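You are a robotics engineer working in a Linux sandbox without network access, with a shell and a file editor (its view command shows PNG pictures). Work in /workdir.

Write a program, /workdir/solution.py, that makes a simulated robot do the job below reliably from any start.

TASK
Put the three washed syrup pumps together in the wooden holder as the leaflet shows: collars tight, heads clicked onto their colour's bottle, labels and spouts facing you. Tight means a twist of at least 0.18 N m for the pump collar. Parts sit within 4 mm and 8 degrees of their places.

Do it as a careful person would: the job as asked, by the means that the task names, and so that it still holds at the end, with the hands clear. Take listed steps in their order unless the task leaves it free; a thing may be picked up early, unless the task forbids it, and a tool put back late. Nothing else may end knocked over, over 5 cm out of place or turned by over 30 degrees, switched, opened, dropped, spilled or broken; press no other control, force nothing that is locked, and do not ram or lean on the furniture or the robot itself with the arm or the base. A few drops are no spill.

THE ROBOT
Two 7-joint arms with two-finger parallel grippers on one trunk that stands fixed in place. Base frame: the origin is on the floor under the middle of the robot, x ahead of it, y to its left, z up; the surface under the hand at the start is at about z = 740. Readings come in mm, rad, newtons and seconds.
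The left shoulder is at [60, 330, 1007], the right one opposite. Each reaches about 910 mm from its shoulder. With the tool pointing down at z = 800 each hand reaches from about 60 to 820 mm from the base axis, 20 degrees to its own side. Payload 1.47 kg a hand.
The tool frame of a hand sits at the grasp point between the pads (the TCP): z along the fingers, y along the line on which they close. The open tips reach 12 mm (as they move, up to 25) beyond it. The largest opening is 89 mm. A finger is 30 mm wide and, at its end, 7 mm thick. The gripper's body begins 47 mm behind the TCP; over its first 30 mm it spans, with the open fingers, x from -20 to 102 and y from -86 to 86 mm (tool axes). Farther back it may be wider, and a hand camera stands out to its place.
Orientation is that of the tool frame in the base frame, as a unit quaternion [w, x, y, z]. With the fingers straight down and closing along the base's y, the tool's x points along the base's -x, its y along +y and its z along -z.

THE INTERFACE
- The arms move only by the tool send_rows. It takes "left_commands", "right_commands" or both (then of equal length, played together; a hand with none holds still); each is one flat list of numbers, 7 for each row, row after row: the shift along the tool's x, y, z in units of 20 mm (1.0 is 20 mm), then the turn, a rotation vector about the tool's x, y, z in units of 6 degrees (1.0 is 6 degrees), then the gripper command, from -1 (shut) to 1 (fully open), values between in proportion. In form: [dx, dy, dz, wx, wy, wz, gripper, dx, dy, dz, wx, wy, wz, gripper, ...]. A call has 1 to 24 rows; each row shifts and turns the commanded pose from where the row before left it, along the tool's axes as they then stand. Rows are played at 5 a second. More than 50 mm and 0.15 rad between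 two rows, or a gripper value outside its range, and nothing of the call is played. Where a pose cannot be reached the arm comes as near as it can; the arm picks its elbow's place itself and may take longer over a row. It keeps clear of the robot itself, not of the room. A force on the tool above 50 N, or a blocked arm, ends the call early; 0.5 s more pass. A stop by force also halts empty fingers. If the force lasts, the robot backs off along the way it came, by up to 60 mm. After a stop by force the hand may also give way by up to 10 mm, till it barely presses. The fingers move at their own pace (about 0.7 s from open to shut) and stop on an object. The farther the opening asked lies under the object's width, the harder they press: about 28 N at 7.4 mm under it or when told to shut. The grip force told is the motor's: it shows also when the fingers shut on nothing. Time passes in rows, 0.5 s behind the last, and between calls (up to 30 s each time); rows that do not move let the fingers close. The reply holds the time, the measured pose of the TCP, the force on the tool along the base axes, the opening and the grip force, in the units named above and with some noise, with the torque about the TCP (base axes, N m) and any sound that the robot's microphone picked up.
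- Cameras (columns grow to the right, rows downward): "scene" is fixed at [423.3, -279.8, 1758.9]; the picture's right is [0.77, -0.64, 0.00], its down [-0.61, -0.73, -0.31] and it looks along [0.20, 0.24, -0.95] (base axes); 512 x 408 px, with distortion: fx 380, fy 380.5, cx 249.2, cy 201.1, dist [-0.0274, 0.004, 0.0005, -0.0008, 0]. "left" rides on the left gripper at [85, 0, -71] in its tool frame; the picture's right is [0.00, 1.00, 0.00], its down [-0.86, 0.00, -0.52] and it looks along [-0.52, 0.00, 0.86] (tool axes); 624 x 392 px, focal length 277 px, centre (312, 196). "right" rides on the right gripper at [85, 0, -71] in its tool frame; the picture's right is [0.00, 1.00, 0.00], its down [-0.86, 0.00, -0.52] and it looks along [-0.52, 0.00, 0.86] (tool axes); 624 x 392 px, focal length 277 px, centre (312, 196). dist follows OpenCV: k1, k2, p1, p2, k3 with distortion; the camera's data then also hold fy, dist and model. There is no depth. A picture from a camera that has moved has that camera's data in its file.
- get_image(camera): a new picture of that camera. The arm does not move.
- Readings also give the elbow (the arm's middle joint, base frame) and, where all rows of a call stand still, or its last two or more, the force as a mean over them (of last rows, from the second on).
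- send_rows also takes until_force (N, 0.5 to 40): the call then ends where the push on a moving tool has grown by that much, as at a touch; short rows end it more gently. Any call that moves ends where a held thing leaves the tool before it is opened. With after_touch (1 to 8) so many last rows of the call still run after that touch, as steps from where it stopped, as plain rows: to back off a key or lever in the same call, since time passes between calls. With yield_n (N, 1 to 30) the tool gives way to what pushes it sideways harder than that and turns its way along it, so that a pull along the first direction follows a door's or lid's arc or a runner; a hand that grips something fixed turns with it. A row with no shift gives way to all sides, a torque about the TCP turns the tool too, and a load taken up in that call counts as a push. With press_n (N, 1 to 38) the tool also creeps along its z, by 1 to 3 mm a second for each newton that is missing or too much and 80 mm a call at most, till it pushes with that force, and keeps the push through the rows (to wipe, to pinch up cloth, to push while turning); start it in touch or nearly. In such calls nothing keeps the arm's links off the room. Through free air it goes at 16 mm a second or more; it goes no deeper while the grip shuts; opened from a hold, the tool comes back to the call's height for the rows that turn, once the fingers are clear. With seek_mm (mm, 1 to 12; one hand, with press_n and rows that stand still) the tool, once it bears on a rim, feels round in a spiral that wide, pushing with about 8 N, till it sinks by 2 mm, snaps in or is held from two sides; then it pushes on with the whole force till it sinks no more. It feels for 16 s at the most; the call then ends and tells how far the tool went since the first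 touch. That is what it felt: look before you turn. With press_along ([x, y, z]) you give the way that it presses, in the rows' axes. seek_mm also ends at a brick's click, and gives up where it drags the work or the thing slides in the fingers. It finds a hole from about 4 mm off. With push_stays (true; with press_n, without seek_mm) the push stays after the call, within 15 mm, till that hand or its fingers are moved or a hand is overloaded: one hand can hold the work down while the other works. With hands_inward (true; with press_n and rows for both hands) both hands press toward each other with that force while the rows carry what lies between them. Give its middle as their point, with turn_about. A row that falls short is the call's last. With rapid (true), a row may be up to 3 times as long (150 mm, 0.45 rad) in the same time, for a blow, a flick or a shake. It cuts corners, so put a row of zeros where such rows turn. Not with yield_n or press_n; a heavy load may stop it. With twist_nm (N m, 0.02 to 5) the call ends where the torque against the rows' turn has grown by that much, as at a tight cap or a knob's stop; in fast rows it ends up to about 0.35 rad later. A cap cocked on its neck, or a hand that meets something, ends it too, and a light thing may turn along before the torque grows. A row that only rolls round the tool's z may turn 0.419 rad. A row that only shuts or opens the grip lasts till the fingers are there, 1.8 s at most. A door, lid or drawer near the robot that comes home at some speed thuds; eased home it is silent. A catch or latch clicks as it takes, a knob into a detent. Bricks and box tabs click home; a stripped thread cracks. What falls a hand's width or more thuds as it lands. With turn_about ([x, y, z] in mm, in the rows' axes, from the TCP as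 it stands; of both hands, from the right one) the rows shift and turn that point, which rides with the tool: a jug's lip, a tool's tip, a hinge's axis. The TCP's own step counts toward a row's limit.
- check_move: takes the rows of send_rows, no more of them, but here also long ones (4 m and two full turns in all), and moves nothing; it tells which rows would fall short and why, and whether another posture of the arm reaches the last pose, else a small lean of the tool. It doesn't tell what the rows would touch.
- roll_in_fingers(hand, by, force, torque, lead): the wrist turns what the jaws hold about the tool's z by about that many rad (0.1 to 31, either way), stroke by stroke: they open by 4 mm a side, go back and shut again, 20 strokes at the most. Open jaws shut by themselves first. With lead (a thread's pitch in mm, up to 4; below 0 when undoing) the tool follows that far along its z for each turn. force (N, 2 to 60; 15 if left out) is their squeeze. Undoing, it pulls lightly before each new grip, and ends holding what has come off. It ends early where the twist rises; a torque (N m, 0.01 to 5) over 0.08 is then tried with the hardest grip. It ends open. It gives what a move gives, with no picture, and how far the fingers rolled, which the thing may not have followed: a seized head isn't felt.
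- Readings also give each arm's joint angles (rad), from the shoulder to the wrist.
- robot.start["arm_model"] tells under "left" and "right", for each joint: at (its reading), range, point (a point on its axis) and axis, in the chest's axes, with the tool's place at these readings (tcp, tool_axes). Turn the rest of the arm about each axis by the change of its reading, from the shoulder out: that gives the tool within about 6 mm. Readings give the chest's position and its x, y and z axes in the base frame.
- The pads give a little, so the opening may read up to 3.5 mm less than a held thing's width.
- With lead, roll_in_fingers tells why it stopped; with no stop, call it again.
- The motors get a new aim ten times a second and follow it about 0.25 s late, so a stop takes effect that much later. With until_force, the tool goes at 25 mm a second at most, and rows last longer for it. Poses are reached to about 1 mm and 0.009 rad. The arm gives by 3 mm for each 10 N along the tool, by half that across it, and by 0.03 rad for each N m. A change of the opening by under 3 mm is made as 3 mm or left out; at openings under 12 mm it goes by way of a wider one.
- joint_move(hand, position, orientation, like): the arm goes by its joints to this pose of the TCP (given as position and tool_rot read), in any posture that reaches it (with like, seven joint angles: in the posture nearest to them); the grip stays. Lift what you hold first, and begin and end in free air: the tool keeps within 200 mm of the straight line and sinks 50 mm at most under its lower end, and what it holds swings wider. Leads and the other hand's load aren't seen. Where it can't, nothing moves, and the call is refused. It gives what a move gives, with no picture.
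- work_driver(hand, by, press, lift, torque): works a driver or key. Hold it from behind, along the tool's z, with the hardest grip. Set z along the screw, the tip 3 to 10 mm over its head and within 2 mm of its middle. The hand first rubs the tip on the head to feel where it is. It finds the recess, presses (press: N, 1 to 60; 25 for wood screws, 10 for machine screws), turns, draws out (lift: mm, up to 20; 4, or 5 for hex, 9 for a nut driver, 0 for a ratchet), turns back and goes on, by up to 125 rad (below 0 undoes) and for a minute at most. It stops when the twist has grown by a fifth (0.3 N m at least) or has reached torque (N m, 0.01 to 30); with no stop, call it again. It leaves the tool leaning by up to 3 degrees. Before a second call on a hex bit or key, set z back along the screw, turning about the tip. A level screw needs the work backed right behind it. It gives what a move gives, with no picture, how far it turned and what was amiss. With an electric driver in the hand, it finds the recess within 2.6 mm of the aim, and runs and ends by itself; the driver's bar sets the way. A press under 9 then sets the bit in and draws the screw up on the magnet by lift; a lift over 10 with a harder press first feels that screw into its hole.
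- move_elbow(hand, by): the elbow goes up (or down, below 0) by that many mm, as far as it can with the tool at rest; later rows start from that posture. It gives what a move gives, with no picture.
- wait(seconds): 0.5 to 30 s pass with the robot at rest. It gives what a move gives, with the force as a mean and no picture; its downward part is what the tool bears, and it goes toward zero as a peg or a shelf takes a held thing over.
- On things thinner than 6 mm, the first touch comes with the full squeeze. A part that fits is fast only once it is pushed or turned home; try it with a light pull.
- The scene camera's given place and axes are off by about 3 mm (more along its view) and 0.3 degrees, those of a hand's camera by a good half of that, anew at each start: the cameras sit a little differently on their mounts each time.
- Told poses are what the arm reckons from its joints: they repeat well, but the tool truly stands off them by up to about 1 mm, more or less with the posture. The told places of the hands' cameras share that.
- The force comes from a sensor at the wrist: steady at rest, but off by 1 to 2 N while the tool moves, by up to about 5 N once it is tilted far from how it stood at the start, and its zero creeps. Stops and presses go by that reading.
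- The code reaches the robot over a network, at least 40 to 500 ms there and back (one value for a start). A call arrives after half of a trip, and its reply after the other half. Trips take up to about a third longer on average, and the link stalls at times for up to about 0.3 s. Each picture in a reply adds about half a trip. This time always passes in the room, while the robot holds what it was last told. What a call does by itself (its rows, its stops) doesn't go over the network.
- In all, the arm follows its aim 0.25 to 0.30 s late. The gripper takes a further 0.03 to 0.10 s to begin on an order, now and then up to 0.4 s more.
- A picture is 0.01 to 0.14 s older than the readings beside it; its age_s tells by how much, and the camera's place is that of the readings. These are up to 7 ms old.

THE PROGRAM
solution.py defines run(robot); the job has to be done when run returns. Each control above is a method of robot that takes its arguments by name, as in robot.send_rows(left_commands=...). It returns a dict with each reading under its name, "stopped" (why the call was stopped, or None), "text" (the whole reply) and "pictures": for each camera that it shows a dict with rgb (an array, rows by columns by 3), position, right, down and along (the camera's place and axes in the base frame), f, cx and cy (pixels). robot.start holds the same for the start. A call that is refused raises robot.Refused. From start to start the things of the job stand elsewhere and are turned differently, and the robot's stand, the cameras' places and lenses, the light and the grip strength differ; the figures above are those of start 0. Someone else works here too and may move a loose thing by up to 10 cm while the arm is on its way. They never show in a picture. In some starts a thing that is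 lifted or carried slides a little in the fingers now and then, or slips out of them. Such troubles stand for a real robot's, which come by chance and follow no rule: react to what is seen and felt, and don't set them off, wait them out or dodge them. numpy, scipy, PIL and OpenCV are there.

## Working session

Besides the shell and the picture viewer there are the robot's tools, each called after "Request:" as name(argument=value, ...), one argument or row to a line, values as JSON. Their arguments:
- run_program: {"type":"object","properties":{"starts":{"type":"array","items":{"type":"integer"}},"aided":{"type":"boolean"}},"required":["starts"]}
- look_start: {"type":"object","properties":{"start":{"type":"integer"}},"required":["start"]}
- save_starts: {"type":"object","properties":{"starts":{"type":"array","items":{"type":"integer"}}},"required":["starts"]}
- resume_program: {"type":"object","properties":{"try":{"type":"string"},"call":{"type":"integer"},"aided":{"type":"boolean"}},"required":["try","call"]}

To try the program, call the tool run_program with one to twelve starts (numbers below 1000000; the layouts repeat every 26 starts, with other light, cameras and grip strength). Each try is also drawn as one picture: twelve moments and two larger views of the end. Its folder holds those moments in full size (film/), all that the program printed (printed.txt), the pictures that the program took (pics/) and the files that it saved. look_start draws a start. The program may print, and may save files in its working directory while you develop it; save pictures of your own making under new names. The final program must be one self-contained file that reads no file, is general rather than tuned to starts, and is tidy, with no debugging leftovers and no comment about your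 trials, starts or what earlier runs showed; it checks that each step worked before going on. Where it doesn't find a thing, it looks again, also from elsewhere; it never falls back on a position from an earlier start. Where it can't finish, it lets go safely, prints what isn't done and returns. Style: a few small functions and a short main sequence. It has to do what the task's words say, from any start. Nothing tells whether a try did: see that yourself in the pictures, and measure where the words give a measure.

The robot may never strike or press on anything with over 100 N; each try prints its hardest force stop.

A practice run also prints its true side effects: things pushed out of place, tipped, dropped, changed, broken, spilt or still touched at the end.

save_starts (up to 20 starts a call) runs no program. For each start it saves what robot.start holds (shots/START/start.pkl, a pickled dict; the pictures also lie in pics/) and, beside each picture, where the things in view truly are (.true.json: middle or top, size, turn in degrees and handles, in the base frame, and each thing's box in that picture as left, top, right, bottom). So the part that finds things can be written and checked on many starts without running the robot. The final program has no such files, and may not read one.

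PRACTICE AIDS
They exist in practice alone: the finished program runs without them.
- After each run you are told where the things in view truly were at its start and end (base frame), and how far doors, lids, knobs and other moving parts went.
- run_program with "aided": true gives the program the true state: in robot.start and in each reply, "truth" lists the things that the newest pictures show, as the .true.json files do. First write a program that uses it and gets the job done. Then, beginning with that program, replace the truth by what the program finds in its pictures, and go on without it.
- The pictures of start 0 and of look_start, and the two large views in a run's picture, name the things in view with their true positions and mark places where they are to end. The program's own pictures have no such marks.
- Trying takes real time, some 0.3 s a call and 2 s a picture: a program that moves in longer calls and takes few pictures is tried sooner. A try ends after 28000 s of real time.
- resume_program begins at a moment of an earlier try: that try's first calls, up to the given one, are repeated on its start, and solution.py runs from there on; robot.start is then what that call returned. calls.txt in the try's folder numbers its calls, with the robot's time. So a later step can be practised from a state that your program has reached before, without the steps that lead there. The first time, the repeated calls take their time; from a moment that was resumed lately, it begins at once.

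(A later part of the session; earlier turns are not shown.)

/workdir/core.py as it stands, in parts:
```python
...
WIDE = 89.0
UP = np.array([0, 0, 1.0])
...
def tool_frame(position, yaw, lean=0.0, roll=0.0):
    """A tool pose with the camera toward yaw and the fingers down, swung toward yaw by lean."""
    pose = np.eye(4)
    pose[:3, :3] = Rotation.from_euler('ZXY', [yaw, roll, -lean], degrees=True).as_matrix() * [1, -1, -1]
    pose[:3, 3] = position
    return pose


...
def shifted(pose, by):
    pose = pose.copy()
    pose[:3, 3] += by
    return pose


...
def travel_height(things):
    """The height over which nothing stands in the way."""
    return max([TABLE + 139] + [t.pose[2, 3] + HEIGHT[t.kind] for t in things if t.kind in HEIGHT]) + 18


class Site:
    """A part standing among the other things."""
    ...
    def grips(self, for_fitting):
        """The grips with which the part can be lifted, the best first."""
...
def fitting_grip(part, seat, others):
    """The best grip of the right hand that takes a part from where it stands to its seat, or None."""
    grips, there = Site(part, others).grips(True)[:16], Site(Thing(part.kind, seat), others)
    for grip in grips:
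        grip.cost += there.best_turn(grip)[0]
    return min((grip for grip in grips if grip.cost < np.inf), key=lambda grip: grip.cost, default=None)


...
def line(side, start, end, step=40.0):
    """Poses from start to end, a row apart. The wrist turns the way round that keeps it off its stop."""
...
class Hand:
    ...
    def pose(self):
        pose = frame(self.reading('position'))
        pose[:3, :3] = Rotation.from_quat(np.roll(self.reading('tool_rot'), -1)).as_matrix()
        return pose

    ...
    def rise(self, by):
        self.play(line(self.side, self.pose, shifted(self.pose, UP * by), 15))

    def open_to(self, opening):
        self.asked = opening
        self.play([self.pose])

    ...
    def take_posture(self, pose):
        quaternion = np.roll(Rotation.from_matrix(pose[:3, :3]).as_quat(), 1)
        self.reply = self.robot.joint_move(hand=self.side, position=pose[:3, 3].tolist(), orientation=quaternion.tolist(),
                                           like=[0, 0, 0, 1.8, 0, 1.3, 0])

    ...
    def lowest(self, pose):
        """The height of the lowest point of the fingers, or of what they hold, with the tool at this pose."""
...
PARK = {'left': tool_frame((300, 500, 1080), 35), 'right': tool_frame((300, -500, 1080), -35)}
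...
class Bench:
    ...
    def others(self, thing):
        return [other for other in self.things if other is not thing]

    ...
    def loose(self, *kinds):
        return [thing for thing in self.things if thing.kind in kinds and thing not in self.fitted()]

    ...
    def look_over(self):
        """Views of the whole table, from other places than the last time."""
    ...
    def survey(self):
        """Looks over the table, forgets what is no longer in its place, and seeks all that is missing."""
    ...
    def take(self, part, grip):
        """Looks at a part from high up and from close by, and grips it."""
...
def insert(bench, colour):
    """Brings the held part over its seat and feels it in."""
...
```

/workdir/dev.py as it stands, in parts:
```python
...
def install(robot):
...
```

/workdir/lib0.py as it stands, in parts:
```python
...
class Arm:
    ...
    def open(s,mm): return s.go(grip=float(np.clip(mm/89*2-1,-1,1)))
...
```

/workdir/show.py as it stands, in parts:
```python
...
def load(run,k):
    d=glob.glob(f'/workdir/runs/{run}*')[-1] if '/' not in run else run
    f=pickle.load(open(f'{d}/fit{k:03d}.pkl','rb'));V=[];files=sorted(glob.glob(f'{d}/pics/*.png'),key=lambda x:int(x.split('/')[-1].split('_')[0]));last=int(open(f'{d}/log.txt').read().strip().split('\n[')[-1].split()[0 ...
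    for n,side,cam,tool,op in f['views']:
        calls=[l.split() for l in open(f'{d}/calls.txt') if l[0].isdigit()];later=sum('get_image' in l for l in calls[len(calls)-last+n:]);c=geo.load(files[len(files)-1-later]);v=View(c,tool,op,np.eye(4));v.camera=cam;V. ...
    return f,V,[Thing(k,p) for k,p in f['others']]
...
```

```bash
cd /workdir; cat src/g_bench.py src/h_task.py; cat dev.py; cat solution.py; cat lg.sh
```

```text
# ---------------------------------------------------------------- the table and what stands on it

PARK = {'left': tool_frame((300, 500, 1080), 35), 'right': tool_frame((300, -500, 1080), -35)}
LOOKOUTS = {'left': [(400, 290), (560, 350), (700, 290), (700, 50), (560, 110), (400, 50)],
            'right': [(400, -440), (560, -500), (700, -440), (700, -190), (560, -250), (400, -190)]}
INVENTORY = [(kind, None, 3 if kind in HEIGHT else 1) for kind in ('barrel', 'bottle', 'rack', 'board', 'piston', 'collar')]
INVENTORY += [('head', colour, 1) for colour in COLOURS]


class Bench:
    def __init__(self, robot):
        self.hands = {side: Hand(robot, side) for side in SHOULDER}
        self.right = self.hands['right']
        self.things, self.holder = [], None
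        self.pumps = {colour: [] for colour in COLOURS}
        self.lookouts = cycle([(0, 0, 0), (-45, 60, 25), (-45, -60, -25)])

    def others(self, thing):
        return [other for other in self.things if other is not thing]

    def fitted(self):
        return [part for pump in self.pumps.values() for part in pump]

    def loose(self, *kinds):
        return [thing for thing in self.things if thing.kind in kinds and thing not in self.fitted()]

    def seat(self, kind, colour):
        """Where a part belongs, with its label or spout toward the robot."""
        pocket = self.holder.pose @ frame((0, POCKET_PITCH * (1 - COLOURS.index(colour)), 0), yaw=180)
        return at_height(pocket, SEAT[kind])

    def travel(self, hand, goal):
        """Brings a hand over a pose, high enough to pass over everything, with the other hand out of its way."""
        for other in self.hands.values():
            if other is not hand and gap(other.pose, PARK[other.side]) > 30:
                self.cross(other, PARK[other.side])
        self.cross(hand, goal)

    def cross(self, hand, goal):
        top = travel_height(self.others(hand.part))
        start, end = (shifted(pose, UP * max(0, top - hand.lowest(pose))) for pose in (hand.pose, goal))
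        between = []
        if min(reach_left(hand.side, pose) for pose in line(hand.side, start, end)) < -1:
            hub = SHOULDER[hand.side] + 400 * frame(yaw=outward(hand.side, start[:3, 3] / 2 + end[:3, 3] / 2))[:3, 0]
            between = [shifted(pose, (hub - pose[:3, 3]) * [1, 1, 0]) for pose in (start, end)]
        hand.move(start, *between, end)

    def look_over(self):
        """Views of the whole table, from other places than the last time."""
        (dx, dy, yaw), views = next(self.lookouts), []
        for side, hand in self.hands.items():
            hand.asked = WIDE
            for x, y in LOOKOUTS[side]:
                self.travel(hand, tool_frame((x + dx, y + dy, 1000), yaw, 31))
                views.append(hand.look())
        return views

    def calibrate(self, views):
        """Finds the empty holder, and corrects by it both cameras and the views that they took."""
        if not (holder := find('holder', None, views, [])):
            raise Trouble('the holder is not to be seen')
        self.things, close = [holder, Thing('leaflet', holder.pose @ frame((255, 0, 0)))], []
        for yaw in (-100, 0, 90, 170):
            self.travel(self.right, tool_frame(holder.pose[:3, 3], yaw))
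            close.append(self.right.look())
        self.right.mount_error = fit(holder, close, [], (2, 3, 0, 0, 0, 0.5), camera_spread=CAMERA_SPREAD)
        left = views[:len(LOOKOUTS['left'])]
        for view in views[len(left):]:
            view.camera = view.camera @ self.right.mount_error
        self.hands['left'].mount_error = fit(holder, left, [], np.zeros(6), camera_spread=CAMERA_SPREAD)
        self.holder = holder
        return close

    def seek(self, views):
        """Adds the things that are not accounted for, and tells whether all are now."""
        complete = True
        for kind, colour, count in INVENTORY:
            while len(known := [t for t in self.things if t.kind == kind and colour in (None, t.colour)]) < count:
                if not (thing := find(kind, colour, views, self.things)):
                    complete = False
                    break
                self.things.append(thing)
            if kind == 'barrel' and len(known) == count and not self.loose('stand'):
                self.things.append(stand_under(known))
        return complete

    def survey(self):
        """Looks over the table, forgets what is no longer in its place, and seeks all that is missing."""
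        views = self.look_over()
        close = [] if self.holder else self.calibrate(views)
        for thing in self.loose('rack', 'board', *HEIGHT):
            if not self.confirm(thing, nearest_views(views, thing.pose)):
                self.things.remove(thing)
        if not self.seek(views):
            views += self.look_over()
            self.seek(views)
        for bottle in self.loose('bottle'):
            read_label(bottle, views + close, self.others(bottle))

    def confirm(self, thing, views, spread=None):
        """Tells whether the views show a thing about where it is thought to be, and corrects its pose by them."""
        seen = Thing(thing.kind, thing.pose, thing.colour)
        fit(seen, views, self.others(thing), spread or SPREAD[thing.kind])
        if seen.score > CONFIRMED:
            thing.pose = seen.pose
        return seen.score > CONFIRMED

    def see_again(self, thing, views, spread=None):
        if not self.confirm(thing, views, spread):
            raise Trouble(f'the {thing.kind} is not where it was')

    def check_around(self, view):
        for thing in self.loose('bottle', 'collar', 'head'):
            if gap(thing.pose, view.camera) < 300 and has_gone(thing, view, self.others(thing)):
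                raise Trouble(f'a {thing.kind} has been moved')

    def take(self, part, grip):
        """Looks at a part from high up and from close by, and grips it."""
        hand = self.hands[grip.side]
        hand.asked, hand.grip = WIDE, grip
        part.tried.append(grip)
        self.travel(hand, part.pose @ grip.offset)
        far = hand.look()
        self.check_around(far)
        self.see_again(part, [far])
        above = UP * (part.pose[2, 3] + HEIGHT[part.kind] + 10 - hand.lowest(part.pose @ grip.offset))
        hand.asked = grip.opening
        if hand.pose[2, 3] > shifted(part.pose @ grip.offset, above)[2, 3] + 15:
            hand.move(shifted(part.pose @ grip.offset, above))
            near = hand.look()
            self.see_again(part, [near])
            self.see_again(part, [far, near])
        goal = part.pose @ grip.offset
        hand.move(shifted(goal, above), within=0.6)
        if hand.feel(goal, step=5) > 3:
            raise Trouble(f'the fingers met something on their way to the {part.kind}')
        hand.open_to(0)
        if abs(hand.reading('opening') - grip.width) > 4:
            raise Trouble(f'the fingers missed the {part.kind}')
        hand.part, hand.origin = part, part.pose
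        part.pose = shifted(part.pose, goal[:3, 1] * (goal[:3, 1] @ (hand.pose - goal)[:3, 3]))
        grip.offset = np.linalg.inv(part.pose) @ hand.pose

    def see_held(self, hand, view):
        """Corrects the grip by how the held part shows, since it may have slid or swung in the fingers."""
        part, level = hand.part, frame(apply(hand.pose, (0, 0, 12)), tool_angles(hand.pose)[0])
        swing = {'piston': 0.5, 'head': 2.5}.get(part.kind, 1)
        seen = Thing(part.kind, part.pose, part.colour)
        fit(seen, [view], [], (0.5, 0.3, 5, 0.3, swing, 3 if part.kind == 'head' else 0.3), pivot=level)
        if seen.score > FOUND:
            part.pose, hand.grip.offset = seen.pose, np.linalg.inv(seen.pose) @ hand.pose

    def set_down(self, hand, pose):
        part = hand.part
        self.travel(hand, pose @ hand.grip.offset)
        self.see_held(hand, hand.look())
        hand.move(at_height(pose @ hand.grip.offset, hand.pose[2, 3]), within=0.6)
        if hand.feel(shifted(pose @ hand.grip.offset, UP * -4), force=4, step=5) > 20:
            raise Trouble(f'something is in the way of the {part.kind}')
        hand.let_go()
        part.pose = at_height(part.pose, pose[2, 3])

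    def free_hands(self):
        """Puts back what a hand still holds, or else opens it where it is."""
        for hand in self.hands.values():
            if hand.part:
                self.set_down(hand, hand.origin)
            elif hand.grip and hand.asked < hand.grip.opening:
                hand.let_go()


# ---------------------------------------------------------------- the steps of the leaflet

# For each part, the heights of its foot: level with what takes it, far enough in to be let go, and at best.
DEPTHS = {kind: TABLE + np.array(heights) for kind, heights in {
    'bottle': (35.5, 22, 4), 'barrel': (130, 48, 21), 'piston': (139, 124, 112), 'collar': (149, 127, 123.5), 'head': (173, 172, 169)}.items()}
FEEL_ROUND = [(0, 0), (0, 0), (1.2, 0), (-1.2, 0), (0, 1.2), (0, -1.2), (1.6, 1.6), (-1.6, -1.6), (1.6, -1.6), (-1.6, 1.6)]
IN_PUMP = {'holder': (1, 1, 0, 0, 0, 0.3), 'bottle': (1, 1, 0.4, 0.3, 0.3, 1), 'barrel': (1.2, 1.2, 0.4, 0.5, 0.5, 0),
           'collar': (1.2, 1.2, 0.4, 0.5, 0.5, 0)}


def top_of(part):
    return apply(part.pose, (0, 0, HEIGHT[part.kind]))


def look_at_seat(bench, pose):
    """A view of a pump from a little behind the pose in which the hand is to work on it."""
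    hand, back = bench.right, -frame(yaw=tool_angles(pose)[0])[:3, 0]
    high = shifted(pose, UP * (travel_height(bench.others(hand.part)) - hand.lowest(pose)))
    steps = [step for step in (35, 20, 0) if step == 0 or reach_left('right', shifted(high, step * back)) > 3]
    bench.travel(hand, shifted(pose, steps[0] * back))
    return hand.look()


def centred_seat(bench, kind, colour):
    """A part's seat, on the axis of the topmost wide part of its pump."""
    seat, wide = bench.seat(kind, colour), [part for part in bench.pumps[colour] if part.kind != 'piston']
    return shifted(seat, (top_of(wide[-1]) - seat[:3, 3]) * [1, 1, 0]) if wide else seat


def insert(bench, colour):
    """Brings the held part over its seat and feels it in."""
    hand, part, kind = bench.right, bench.right.part, bench.right.part.kind
    base = [thing for thing in [bench.holder, *bench.pumps[colour]] if thing.kind != 'piston'][-1]
    entry, inside, deepest = DEPTHS[kind]
    turn = frame(yaw=Site(Thing(kind, bench.seat(kind, colour)), bench.others(part)).best_turn(hand.grip)[1])
    for attempt, offset in enumerate(FEEL_ROUND):
        if attempt < 2:
            view = look_at_seat(bench, bench.seat(kind, colour) @ turn @ hand.grip.offset)
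            bench.see_held(hand, view)
            bench.see_again(base, [view], IN_PUMP[base.kind])
        over = shifted(centred_seat(bench, kind, colour) @ turn, (*offset, 0))
        if attempt < 2:
            bench.travel(hand, over @ hand.grip.offset)
        hand.move(at_height(over, entry + (30 if kind == 'collar' else 12)) @ hand.grip.offset, within=0.4)
        if hand.feel(at_height(over, entry - 4) @ hand.grip.offset, step=4) < 2:
            hand.feel(at_height(over, deepest) @ hand.grip.offset, force=3, step=3)
        if part.pose[2, 3] < inside:
            return
        hand.rise(entry + 8 - part.pose[2, 3])
    raise Trouble(f'the {kind} would not go in')


def tighten(bench, colour):
    hand, axis = bench.right, centred_seat(bench, 'collar', colour)[:2, 3]
    hand.move(tool_frame((*axis, TABLE + 152), tool_angles(hand.pose)[0]), within=0.4)
    for _ in range(3):
        hand.reply = hand.robot.roll_in_fingers(hand='right', by=25, force=15, torque=0.27, lead=2.7)
        hand.asked = hand.reading('opening')
        if 'rose to the torque' in hand.reply['text']:
            return
    raise Trouble('the collar does not come tight')


def click_on(bench):
    hand = bench.right
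    for _ in range(24):
        hand.play([shifted(hand.pose, UP * -2)])
        if 'snap' in hand.reply['text']:
            return
        if hand.reading('wrist_force')[2] > 44:
            break
    raise Trouble('the head does not click')


def inspect(bench, part, colour):
    """Checks that a part shows in its seat, from another side too if need be."""
    seat, hand = centred_seat(bench, part.kind, colour), bench.right
    ahead = outward('right', seat[:3, 3])
    part.pose = seat @ frame(yaw=yaw_of(part.pose) - yaw_of(seat))
    for pose in (hand.pose, tool_frame(seat[:3, 3], ahead + 60), tool_frame(seat[:3, 3], ahead - 60)):
        seen = Thing(part.kind, part.pose, part.colour)
        fit(seen, [look_at_seat(bench, pose)], bench.others(part), (0.8, 0.8, 3, 0.7, 0.7, 3))
        if seen.score > CONFIRMED and abs(seen.pose[2, 3] - seat[2, 3]) < 4:
            part.pose = at_height(seen.pose, seat[2, 3])
            return
    raise Trouble(f'the {part.kind} does not sit in its place')


def find_label(bench, bottle):
    """Looks at a bottle's faces in turn, as far as the right hand reaches them."""
    for yaw in yaw_of(bottle.pose) + np.arange(0, 360, 90):
        pose = tool_frame((*bottle.pose[:2, 3], travel_height(bench.things) + 25), yaw)
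        if bottle.colour is None and reach_left('right', pose) > 0:
            bench.right.asked = WIDE
            bench.travel(bench.right, pose)
            views = [bench.right.look()]
            bench.see_again(bottle, views)
            read_label(bottle, views, bench.others(bottle))


def before_fitting(bench, part):
    """The other things as they will stand when a part's turn comes."""
    step = KINDS.index(part.kind)
    coming = [Thing(kind, bench.seat(kind, colour)) for colour, pump in bench.pumps.items()
              for kind in KINDS[len(pump):step + (part.kind == 'head' and colour != part.colour)]]
    return [thing for thing in bench.others(part) if thing not in bench.loose(*KINDS[:step])] + coming


def relay(bench, part, seat):
    """Carries a part to a free spot, from where the right hand can fit it."""
    grip, pose = plan_relay(part, seat, bench.others(part), before_fitting(bench, part))
    bench.take(part, grip)
    bench.hands[grip.side].rise(30)
    bench.set_down(bench.hands[grip.side], pose)
    part.tried.clear()


def ease_of(part, others):
    grips = Site(part, others).grips(False)
    return grips[0].cost if grips else np.inf


def clear_the_way(bench):
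    """Carries off the small parts that the growing pumps would hem in."""
    for part in bench.loose('collar', 'head'):
        if distances(part.pose[None, :3, 3], blocks_of([bench.holder])[1:]) < 220:
            if ease_of(part, bench.others(part)) + 15 < ease_of(part, before_fitting(bench, part)):
                relay(bench, part, bench.seat(part.kind, part.colour or 'red'))


def mount(bench, part):
    colour = part.colour or min(COLOURS, key=lambda colour: len(bench.pumps[colour]))
    for _ in range(3):
        if part.kind == 'bottle':
            find_label(bench, part)
            colour = part.colour
        seat = bench.seat(part.kind, colour or 'red')
        grip = fitting_grip(part, seat, bench.others(part))
        if colour and grip and (grip.cost < HANDY or part.kind in ('barrel', 'piston')):
            break
        relay(bench, part, seat)
    else:
        raise Trouble(f'the {part.kind} does not come to hand')
    bench.take(part, grip)
    bench.right.rise(30)
    insert(bench, colour)
    if part.kind == 'head':
        click_on(bench)
    bench.right.let_go()
    if part.kind == 'collar':
        tighten(bench, colour)
    inspect(bench, part, colour)
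    bench.pumps[colour].append(part)


def assemble(bench):
    while (step := min(len(pump) for pump in bench.pumps.values())) < len(KINDS):
        kind = KINDS[step]
        if kind == 'bottle':
            clear_the_way(bench)
        if not bench.loose(kind):
            raise Trouble(f'a {kind} is not to be seen')
        mount(bench, min(bench.loose(kind), key=lambda part: ease_of(part, bench.others(part))))


def run(robot):
    bench = Bench(robot)
    for hand in bench.hands.values():
        hand.take_posture(PARK[hand.side])
    setbacks = []
    while setbacks.count(len(bench.fitted())) < 4:
        try:
            bench.free_hands()
            bench.survey()
            assemble(bench)
            break
        except (Trouble, robot.Refused) as trouble:
            print(f'Setback: {trouble}.')
            setbacks.append(len(bench.fitted()))
    bench.free_hands()
    bench.travel(bench.right, PARK['right'])
    for colour, pump in bench.pumps.items():
        if len(pump) < len(KINDS):
            print(f'Not done: the {colour} pump lacks its {", ".join(KINDS[len(pump):])}.')
"""Development wrapper: logs what core does."""
import sys,os,time,pickle,traceback,re
sys.path.insert(0,'/workdir')
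import numpy as np,core
np.set_printoptions(precision=1,suppress=True,linewidth=200)
def install(robot):
    log=open('log.txt','w');state={'n':0,'clock':0,'k':0}
    def say(*a): print(f"[{state['n']} {state['clock']:.0f}s]",*a,file=log,flush=True)
    class R:
        start=robot.start;Refused=robot.Refused
        def __getattr__(s,name):
            f=getattr(robot,name)
            def call(**kw):
                state['n']+=1;r=f(**kw);state['clock']=r.get('clock',state['clock'])
                extra=[l for l in r['text'].split('\n') if l and not re.match(r'(left|right)[_ ](mean|position|tool_rot|wrist_force|torque|opening|gripper_force|joint|elbow)|chest|clock',l)]
                extra=[e for e in extra if not re.match('(left|right)_mean|send_rows',e)]
                if name!='get_image' and (extra or r.get('stopped')): say('   !',str(r.get('stopped'))[:60] if 'changed by as much' not in str(r.get('stopped')) else 'touch',' | '.join(e[:160] for e in extra if not e.startswith('stopped')))
                return r
            return call
    def short(x):
        if isinstance(x,core.Thing): return f'{x.kind}:{x.colour}@{x.pose[:3,3]}'
        if isinstance(x,core.Grip): return f'grip({x.side},w{x.width},o{x.opening},c{x.cost:.0f})'
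        if isinstance(x,core.Hand): return x.side
        if isinstance(x,np.ndarray): return str(x[:3,3]) if x.shape==(4,4) else str(x)
        if isinstance(x,(str,int,float)): return str(x)
        return ''
    def trace(owner,name):
        f=getattr(owner,name,None)
        if f is None: return
        def g(*a,**k):
            say(name,*filter(None,map(short,a)))
            try: return f(*a,**k)
            except core.Trouble as e:
                if not getattr(e,'told',0): say('TROUBLE',e);e.told=1
                raise
        setattr(owner,name,g)
    for n in ('mount','relay','insert','tighten','click_on','inspect','recover','finish'): trace(core,n)
    for n in ('take','set_down','survey'): trace(core.Bench,n)
    mount0=core.mount
    def mount(bench,part):
        pickle.dump((bench.things,bench.holder,bench.pumps,{s:h.mount_error for s,h in bench.hands.items()},{s:h.asked for s,h in bench.hands.items()}),open(f'state{state["n"]}.pkl','wb'));mount0(bench,part)
    core.mount=mount
    find0=core.find
    def find(kind,*a):
        t=find0(kind,*a);say('  find',kind,*([short(t),f'{t.score:.2f} tilt {core.tilt_of(t.pose):.0f} yaw {core.yaw_of(t.pose):.0f}'] if t else ['NONE']));return t
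    core.find=find
    fit0=core.fit
    def fit(thing,views,others,spread,pivot=None,**k):
        p0=thing.pose.copy();r=fit0(thing,views,others,spread,pivot,**k);caller=sys._getframe(1).f_code.co_name
        if caller=='confirm': caller=sys._getframe(2).f_code.co_name;caller=sys._getframe(3).f_code.co_name if caller=='see_again' else caller
        if caller!='find':
            B=np.eye(3) if pivot is None else pivot[:3,:3];c=(0,0,core.HEIGHT.get(thing.kind,0))
            d=B.T@(core.apply(thing.pose,c)-core.apply(p0,c));rv=B.T@core.Rotation.from_matrix(thing.pose[:3,:3]@p0[:3,:3].T).as_rotvec(degrees=True)
            state['k']+=1
            say(f'  fit#{state["k"]} {caller} {thing.kind} {thing.score:.2f} top',core.apply(thing.pose,c),'d',d,'r',rv,f'tilt {core.tilt_of(thing.pose):.1f} yaw {core.yaw_of(thing.pose):.0f}',*(['cam',r[:3,3]] if k else []))
            pickle.dump(dict(caller=caller,kind=thing.kind,colour=thing.colour,before=p0,after=thing.pose,score=thing.score,spread=spread,pivot=pivot,others=[(o.kind,o.pose) for o in others],views=[(v.n,v.side,v.camera,v.tool,v.opening) for v in views]),open(f'fit{state["k"]:03d}.pkl','wb'))
        return r
    core.fit=fit
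    look0=core.Hand.look
    def look(h):
        v=look0(h);v.n=state['n'];v.side=h.side;v.opening=h.reading('opening');return v
    core.Hand.look=look
    feel0=core.Hand.feel
    def feel(h,pose,*a,**k):
        r=feel0(h,pose,*a,**k);say('  feel',pose[:3,3],'err',h.pose[:3,3]-pose[:3,3],'F',np.array(h.reading('wrist_force')),'op',h.reading('opening'),core.tool_angles(h.pose).round());return r
    core.Hand.feel=feel
    open0=core.Hand.open_to
    def open_to(h,o):
        open0(h,o);say('  open',round(o,1),'->',h.reading('opening'),h.pose[:3,3],'F',np.array(h.reading('wrist_force')))
    core.Hand.open_to=open_to
    play0=core.Hand.play
    def play(h,poses,**k):
        r=play0(h,poses,**k)
        if sys._getframe(1).f_code.co_name=='click_on': say('  press',h.pose[:3,3],'F',np.array(h.reading('wrist_force')))
        return r
    core.Hand.play=play
    return R(),say
def resume(robot,path,then=None):
    r,say=install(robot);init0=core.Bench.__init__;survey0=core.Bench.survey;posture0=core.Hand.take_posture
    def init(b,robot):
        init0(b,robot);b.things,b.holder,b.pumps,errors,asked=pickle.load(open('/workdir/runs/'+path,'rb'))
        for s,h in b.hands.items(): h.mount_error,h.asked=errors[s],asked[s]
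    def survey(b): core.Bench.survey=survey0;core.Hand.take_posture=posture0
    core.Bench.__init__=init;core.Bench.survey=survey;core.Hand.take_posture=lambda *a:0
    try:
        if then: b=core.Bench(r);survey(b);then(b,say)
        else: core.run(r)
    except Exception as e:
        say(traceback.format_exc());print('EXC',repr(e))
def run(robot):
    r,say=install(robot);t0=time.time()
    try: core.run(r)
    except Exception as e:
        say(traceback.format_exc());print('EXC',repr(e))
    say('END real',round(time.time()-t0))
import sys
sys.path.insert(0,'/workdir')
from dev import run
#!/bin/bash
# lg.sh RUN before after : context of the first troubles
f=$(ls -d /workdir/runs/$1*|tail -1)/log.txt
grep -v '^\S* \S*  *! None *$' $f | grep -B${2:-6} -A${3:-0} -m${4:-1} TROUBLE | cut -c1-170
```

```bash
cd /workdir; ls runs | tail -15; ls runs/022_start323 | grep -v '^fit\|^state' ; for s in 315 318 320 323; do echo == $s; grep -B3 -A1 'left the tool' runs/022_start$s/log.txt | cut -c1-200; done; python -c "
import pickle
s=pickle.load(open('shots/0/start.pkl','rb'))
m=s['arm_model']['left']
print(m if not isinstance(m,dict) else {k:v for k,v in m.items()})
"
```

```text
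019_start303
020_start305
021_start0
022_start312
022_start313
022_start314
022_start315
022_start316
022_start317
022_start318
022_start319
022_start320
022_start321
022_start322
022_start323
calls.txt
film
film.png
log.txt
pics
printed.txt
solution.py
== 315
[43 92s]   feel [636.5  47.4 832.7] err [-0.2 -0.2 -0.2] F [ 0.4 -0.2 -0.2] op 68.8 [-36.  -0.  -0.]
[44 94s]   open 0 -> 49.9 [636.4  47.6 832.8] F [ 0.2 -0.3 -0.5]
[45 95s] set_down left [355.    0.8 740. ]
[46 98s]    ! stopped in row 13 (left hand): the held thing left the tool; heard: thud
[46 98s] TROUBLE the bottle slipped out of the fingers
== 318
[534 1166s]   feel [455.6 150.2 768.4] err [0.5 0.3 0.3] F [-0.1 -0.4  0.1] op 45.9 [ 4. -0.  0.]
[535 1167s]   open 0 -> 27.6 [455.9 150.4 768.4] F [ 0.  -0.2  0.3]
[536 1168s] insert green
[537 1170s]    ! stopped in row 6 (right hand): the held thing left the tool; 
[537 1170s] TROUBLE the head slipped out of the fingers
== 320
[156 308s]   feel [405.2  27.1 833.1] err [ 0.4 -0.4  0.1] F [-0.1 -0.5  0.2] op 68.9 [-11.   0.  -0.]
[157 310s]   open 0 -> 50.4 [405.6  26.8 833.4] F [ 0.1 -0.3  0.4]
[158 311s] insert yellow
[159 313s]    ! stopped in row 6 (right hand): the held thing left the tool; heard: thud
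[159 313s] TROUBLE the bottle slipped out of the fingers
== 323
[348 662s]   feel [606.6 -24.9 768.5] err [-0.1 -0.3 -0.5] F [-0.2 -0.2  0.3] op 56.0 [26. -0. -0.]
[349 664s]   open 0 -> 34.8 [606.8 -24.8 767.9] F [-0.4 -0.2  0.2]
[350 665s] insert red
[351 666s]    ! stopped in row 4 (right hand): the held thing left the tool; 
[351 666s] TROUBLE the collar slipped out of the fingers
--
[459 810s] TROUBLE the collar would not go in
[459 810s] set_down right [597.8  47.4 741.5]
[461 812s]   fit#99 see_held collar 0.27 top [598.9  47.9 959.2] d [ 0.1 -0.1  1.1] r [-0.   0.7  0. ] tilt 0.7 yaw -1
[466 818s]    ! stopped in row 5 (right hand): the held thing left the tool; heard: thud
[466 818s] TROUBLE the collar slipped out of the fingers
--
[628 1214s]   feel [514.9 -38.5 780.8] err [ 0.3 -0.1  0.3] F [-0.6  0.3  0.5] op 46.0 [85.  2. -1.]
[629 1215s]   open 0 -> 27.6 [515.2 -38.4 781. ] F [-0.4  0.4  0.5]
[630 1217s] insert red
[631 1218s]    ! stopped in row 3 (right hand): the held thing left the tool; 
[631 1218s] TROUBLE the head slipped out of the fingers
{'at': [0.95661, -0.43022, -0.73112, 2.26038, -0.30037, 1.22417, -2.76495], 'range': [[-3.05433, 3.05433], [-2.02458, 2.05949], [-3.05433, 3.05433], [-0.05236, 3.15905], [-3.05433, 3.05433], [-1.65806, 3.10669], [-3.05433, 3.05433]], 'point': [[60.0, 330.0, 0.0], [60.0, 330.0, 0.0], [-10.4, 429.9, 266.3], [38.7, 421.1, 282.6], [370.0, 314.4, 236.3], [370.0, 314.4, 236.3], [440.8, 286.4, 139.4]], 'axis': [[0.0, 0.0, -1.0], [0.8173, 0.5762, 0.0], [0.2404, -0.3409, -0.9089], [0.2587, 0.9249, -0.2785], [-0.8747, 0.3466, 0.3386], [0.3683, 0.9297, -0.0002], [-0.001, 0.0006, 1.0]], 'slides': [False, False, False, False, False, False, False], 'tcp': [441.0, 286.3, -10.4], 'tool_axes': [[-1.0, 0.0006, -0.001], [0.0006, 1.0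, -0.0006], [0.001, -0.0006, -1.0]]}
```

```bash
cd /workdir; ls shots/0 shots/0/pics | head -20; python -c "
import json,glob
for f in glob.glob('shots/22/pics/*scene*.true.json'):
    d=json.load(open(f))
    for t in (d if isinstance(d,list) else d.get('things',d)):
        print(t)
" | cut -c1-260 | grep -i 'head\|piston' | head; ./lg.sh 022_start316 8 0 6 | cut -c1-150
```

```text
shots/0:
pics
start.pkl

shots/0/pics:
000_left.json
000_left.png
000_left.true.json
000_right.json
000_right.png
000_right.true.json
000_scene.json
000_scene.png
000_scene.true.json
{'name': 'pump piston', 'centre': [431.0, -397.0, 776.0], 'size': [13.0, 13.0, 64.0], 'yaw': -62.0, 'tilt': 0, 'foot_top_z': [744.0, 808.0], 'box': [367, 327, 378, 337]}
{'name': 'pump piston', 'centre': [455.0, -442.0, 776.0], 'size': [13.0, 13.0, 64.0], 'yaw': -62.0, 'tilt': 0, 'foot_top_z': [744.0, 808.0], 'box': [390, 319, 402, 330]}
{'name': 'pump piston', 'centre': [478.0, -486.0, 776.0], 'size': [13.0, 13.0, 64.0], 'yaw': -62.0, 'tilt': 0, 'foot_top_z': [744.0, 808.0], 'box': [412, 311, 425, 322]}
{'name': 'yellow pump head', 'centre': [661.0, -247.0, 752.0], 'size': [28.0, 64.0, 24.0], 'yaw': 37.0, 'tilt': 180, 'foot_top_z': [740.0, 764.0], 'box': [298, 212, 323, 228]}
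{'name': 'red pump head', 'centre': [459.0, -172.0, 752.0], 'size': [28.0, 64.0, 24.0], 'yaw': -142.0, 'tilt': 0, 'foot_top_z': [740.0, 764.0], 'box': [249, 290, 277, 311]}
{'name': 'green pump head', 'centre': [475.0, 25.0, 764.0], 'size': [28.0, 64.0, 24.0], 'yaw': -114.0, 'tilt': 0, 'foot_top_z': [752.0, 776.0], 'box': [163, 262, 184, 290]}
[362 882s]   feel [779.1  -8.5 770.7] err [-1.2  0.1 -0.1] F [-0.5 -3.1 -0.6] op 55.7 [-61.  50.  -0.]
[363 884s]   open 0 -> 35.5 [778.   -8.  770.9] F [-0.6 -3.1 -0.7]
[364 886s] set_down left [455.  -23.5 740. ]
[366 891s]   fit#83 see_held collar 0.94 top [456.8 -21.5 959. ] d [-0.4  0.1  0.8] r [-0. -0. -0.] tilt 0.4 yaw 17
[367 892s]    ! None left hand out of reach, approached as far as the arm can: row 1 (row 1: joint 5, 7 at its end (1 is at the shoulder); short by 4.
[369 895s]    ! None left hand out of reach, approached as far as the arm can: row 1 (row 1: joint 5, 7 at its end (1 is at the shoulder); short by 5.
[371 898s]    ! None left hand out of reach, approached as far as the arm can: row 1 (row 1: joint 5, 7 at its end (1 is at the shoulder); short by 6.
[372 902s]   feel [449.4 -18.5 764.9] err [  1.6   1.3 117.5] F [-1.  -3.2 -0.1] op 35.5 [-42.  49.   0.]
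[372 902s] TROUBLE something is in the way of the collar
--
[488 1194s]   fit#106 inspect head 0.73 top [601.   41.9 926.6] d [0.7 0.7 1.6] r [-0.1  0.3  0.9] tilt 0.3 yaw -179
[488 1194s] mount head:green@[837.2 234.  739.8]
[488 1194s] relay head:green@[837.2 234.  739.8] [ 599.8 -138.5  901. ]
[488 1194s] take head:green@[837.2 234.  739.8] grip(left,w26,o46,c16)
[490 1204s]    ! None left hand out of reach, approached as far as the arm can: row 14 (row 14: the arm is stretched; short by 30.0 mm and 0.035 rad)
[491 1205s]    ! None left hand out of reach, approached as far as the arm can: row 1 (row 1: the arm is stretched; short by 35.0 mm and 0.035 rad)
[492 1206s]    ! None left hand out of reach, approached as far as the arm can: row 1 (row 1: the arm is stretched; short by 34.0 mm and 0.035 rad)
[493 1208s]    ! None left hand out of reach, approached as far as the arm can: row 1 (row 1: the arm is stretched; short by 34.0 mm and 0.035 rad)
[493 1208s] TROUBLE the left hand fell short by 144 mm
[493 1208s] survey
[500 1221s]    ! None left hand out of reach, approached as far as the arm can: row 7 (row 7: the arm is stretched; short by 38.0 mm and 0.0 rad)
[501 1222s]    ! None left hand out of reach, approached as far as the arm can: row 1 (row 1: the arm is stretched; short by 36.0 mm and 0.0 rad)
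[502 1223s]    ! None left hand out of reach, approached as far as the arm can: row 1 (row 1: the arm is stretched; short by 35.0 mm and 0.0 rad)
[503 1224s]    ! None left hand out of reach, approached as far as the arm can: row 1 (row 1: the arm is stretched; short by 34.0 mm and 0.0 rad)
[503 1224s] TROUBLE the left hand fell short by 34 mm
[503 1224s] survey
[510 1237s]    ! None left hand out of reach, approached as far as the arm can: row 5 (row 5: the arm is stretched; short by 35.0 mm and 0.0 rad)
[511 1238s]    ! None left hand out of reach, approached as far as the arm can: row 1 (row 1: the arm is stretched; short by 30.0 mm and 0.0 rad)
[512 1239s]    ! None left hand out of reach, approached as far as the arm can: row 1 (row 1: the arm is stretched; short by 24.0 mm and 0.0 rad)
[513 1241s]    ! None left hand out of reach, approached as far as the arm can: row 1 (row 1: the arm is stretched; short by 30.0 mm and 0.0 rad)
[513 1241s] TROUBLE the left hand fell short by 93 mm
[513 1241s] survey
[520 1254s]    ! None left hand out of reach, approached as far as the arm can: row 7 (row 7: the arm is stretched; short by 29.0 mm and 0.0 rad)
[521 1255s]    ! None left hand out of reach, approached as far as the arm can: row 1 (row 1: the arm is stretched; short by 27.0 mm and 0.0 rad)
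[522 1256s]    ! None left hand out of reach, approached as far as the arm can: row 1 (row 1: the arm is stretched; short by 26.0 mm and 0.0 rad)
[523 1258s]    ! None left hand out of reach, approached as far as the arm can: row 1 (row 1: the arm is stretched; short by 22.0 mm and 0.0 rad)
[523 1258s] TROUBLE the left hand fell short by 23 mm
```

```bash
cd /workdir; cat > exp_drop.py <<'EOF'
"""practice only: drops one part of each kind, and keeps views and truth"""
import sys,pickle,numpy as np
sys.path.insert(0,'/workdir')
import dev,core
from core import *
def run(robot):
    r,say=dev.install(robot)
    rng=np.random.default_rng(int(abs(robot.start['right_joint angles'][0]*1e5+robot.start['pictures']['scene']['rgb'].astype(int).sum()))%100000)
    b=Bench(r)
    for h in b.hands.values(): h.take_posture(PARK[h.side])
    b.survey()
    dropped=[]
    for kind in ('head','head','collar','piston','barrel','bottle'):
        parts=[p for p in b.loose(kind) if Site(p,b.others(p)).grips(False)]
        if not parts: continue
        p=parts[rng.integers(len(parts))]
        seat=b.seat(kind,p.colour or 'red')
        g=fitting_grip(p,seat,b.others(p)) or Site(p,b.others(p)).grips(False)[0]
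        h=b.hands[g.side]
        try:
            b.take(p,g);h.rise(30)
            top=travel_height(b.others(p));goal=seat@g.offset if g.side=='right' else tool_frame((450,0,800),0)
            start,end=(shifted(q,UP*max(0,top-h.lowest(q))) for q in (h.pose,goal))
            path=line(h.side,h.pose,start)+line(h.side,start,end)
            n=min(len(path)-1,int(rng.choice([1,2,3,4,5,6,8,11])))
            poses=path[:n+2];steps=[np.linalg.inv(a)@c for a,c in zip([h.pose]+poses,poses)]
            rows=[[*s[:3,3]/20,*Rotation.from_matrix(s[:3,:3]).as_rotvec(degrees=True)/6,-1 if k<n else 2*(g.width+8)/WIDE-1] for k,s in enumerate(steps)]
            h.part=None;h.reply=r.send_rows(**{h.side+'_commands':np.ravel(rows).tolist()});h.asked=WIDE
            say('dropped',kind,'row',n,h.pose[:3,3])
            b.things.remove(p);dropped.append((kind,p.colour));h.open_to(WIDE)
        except Trouble as e:
            say('T',e);h.part=None;h.open_to(WIDE)
            if 'slipped' in str(e) or 'not where' in str(e): b.things.remove(p);dropped.append((kind,p.colour))
    views=b.look_over()+b.look_over()
    truth=r.get_image(camera='scene').get('truth')
    for v in views: v.hsv=None;v.rgb=v.rgb.astype(np.float16)
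    pickle.dump((b.things,views,dropped,truth),open('drop.pkl','wb'))
EOF
cat > solution.py <<'EOF'
import sys
sys.path.insert(0,'/workdir')
from exp_drop import run
EOF
df -h /workdir | tail -1; du -sh runs
```

```text
/dev/vda        252G  2.4G   79G   3% /
905M	runs
```

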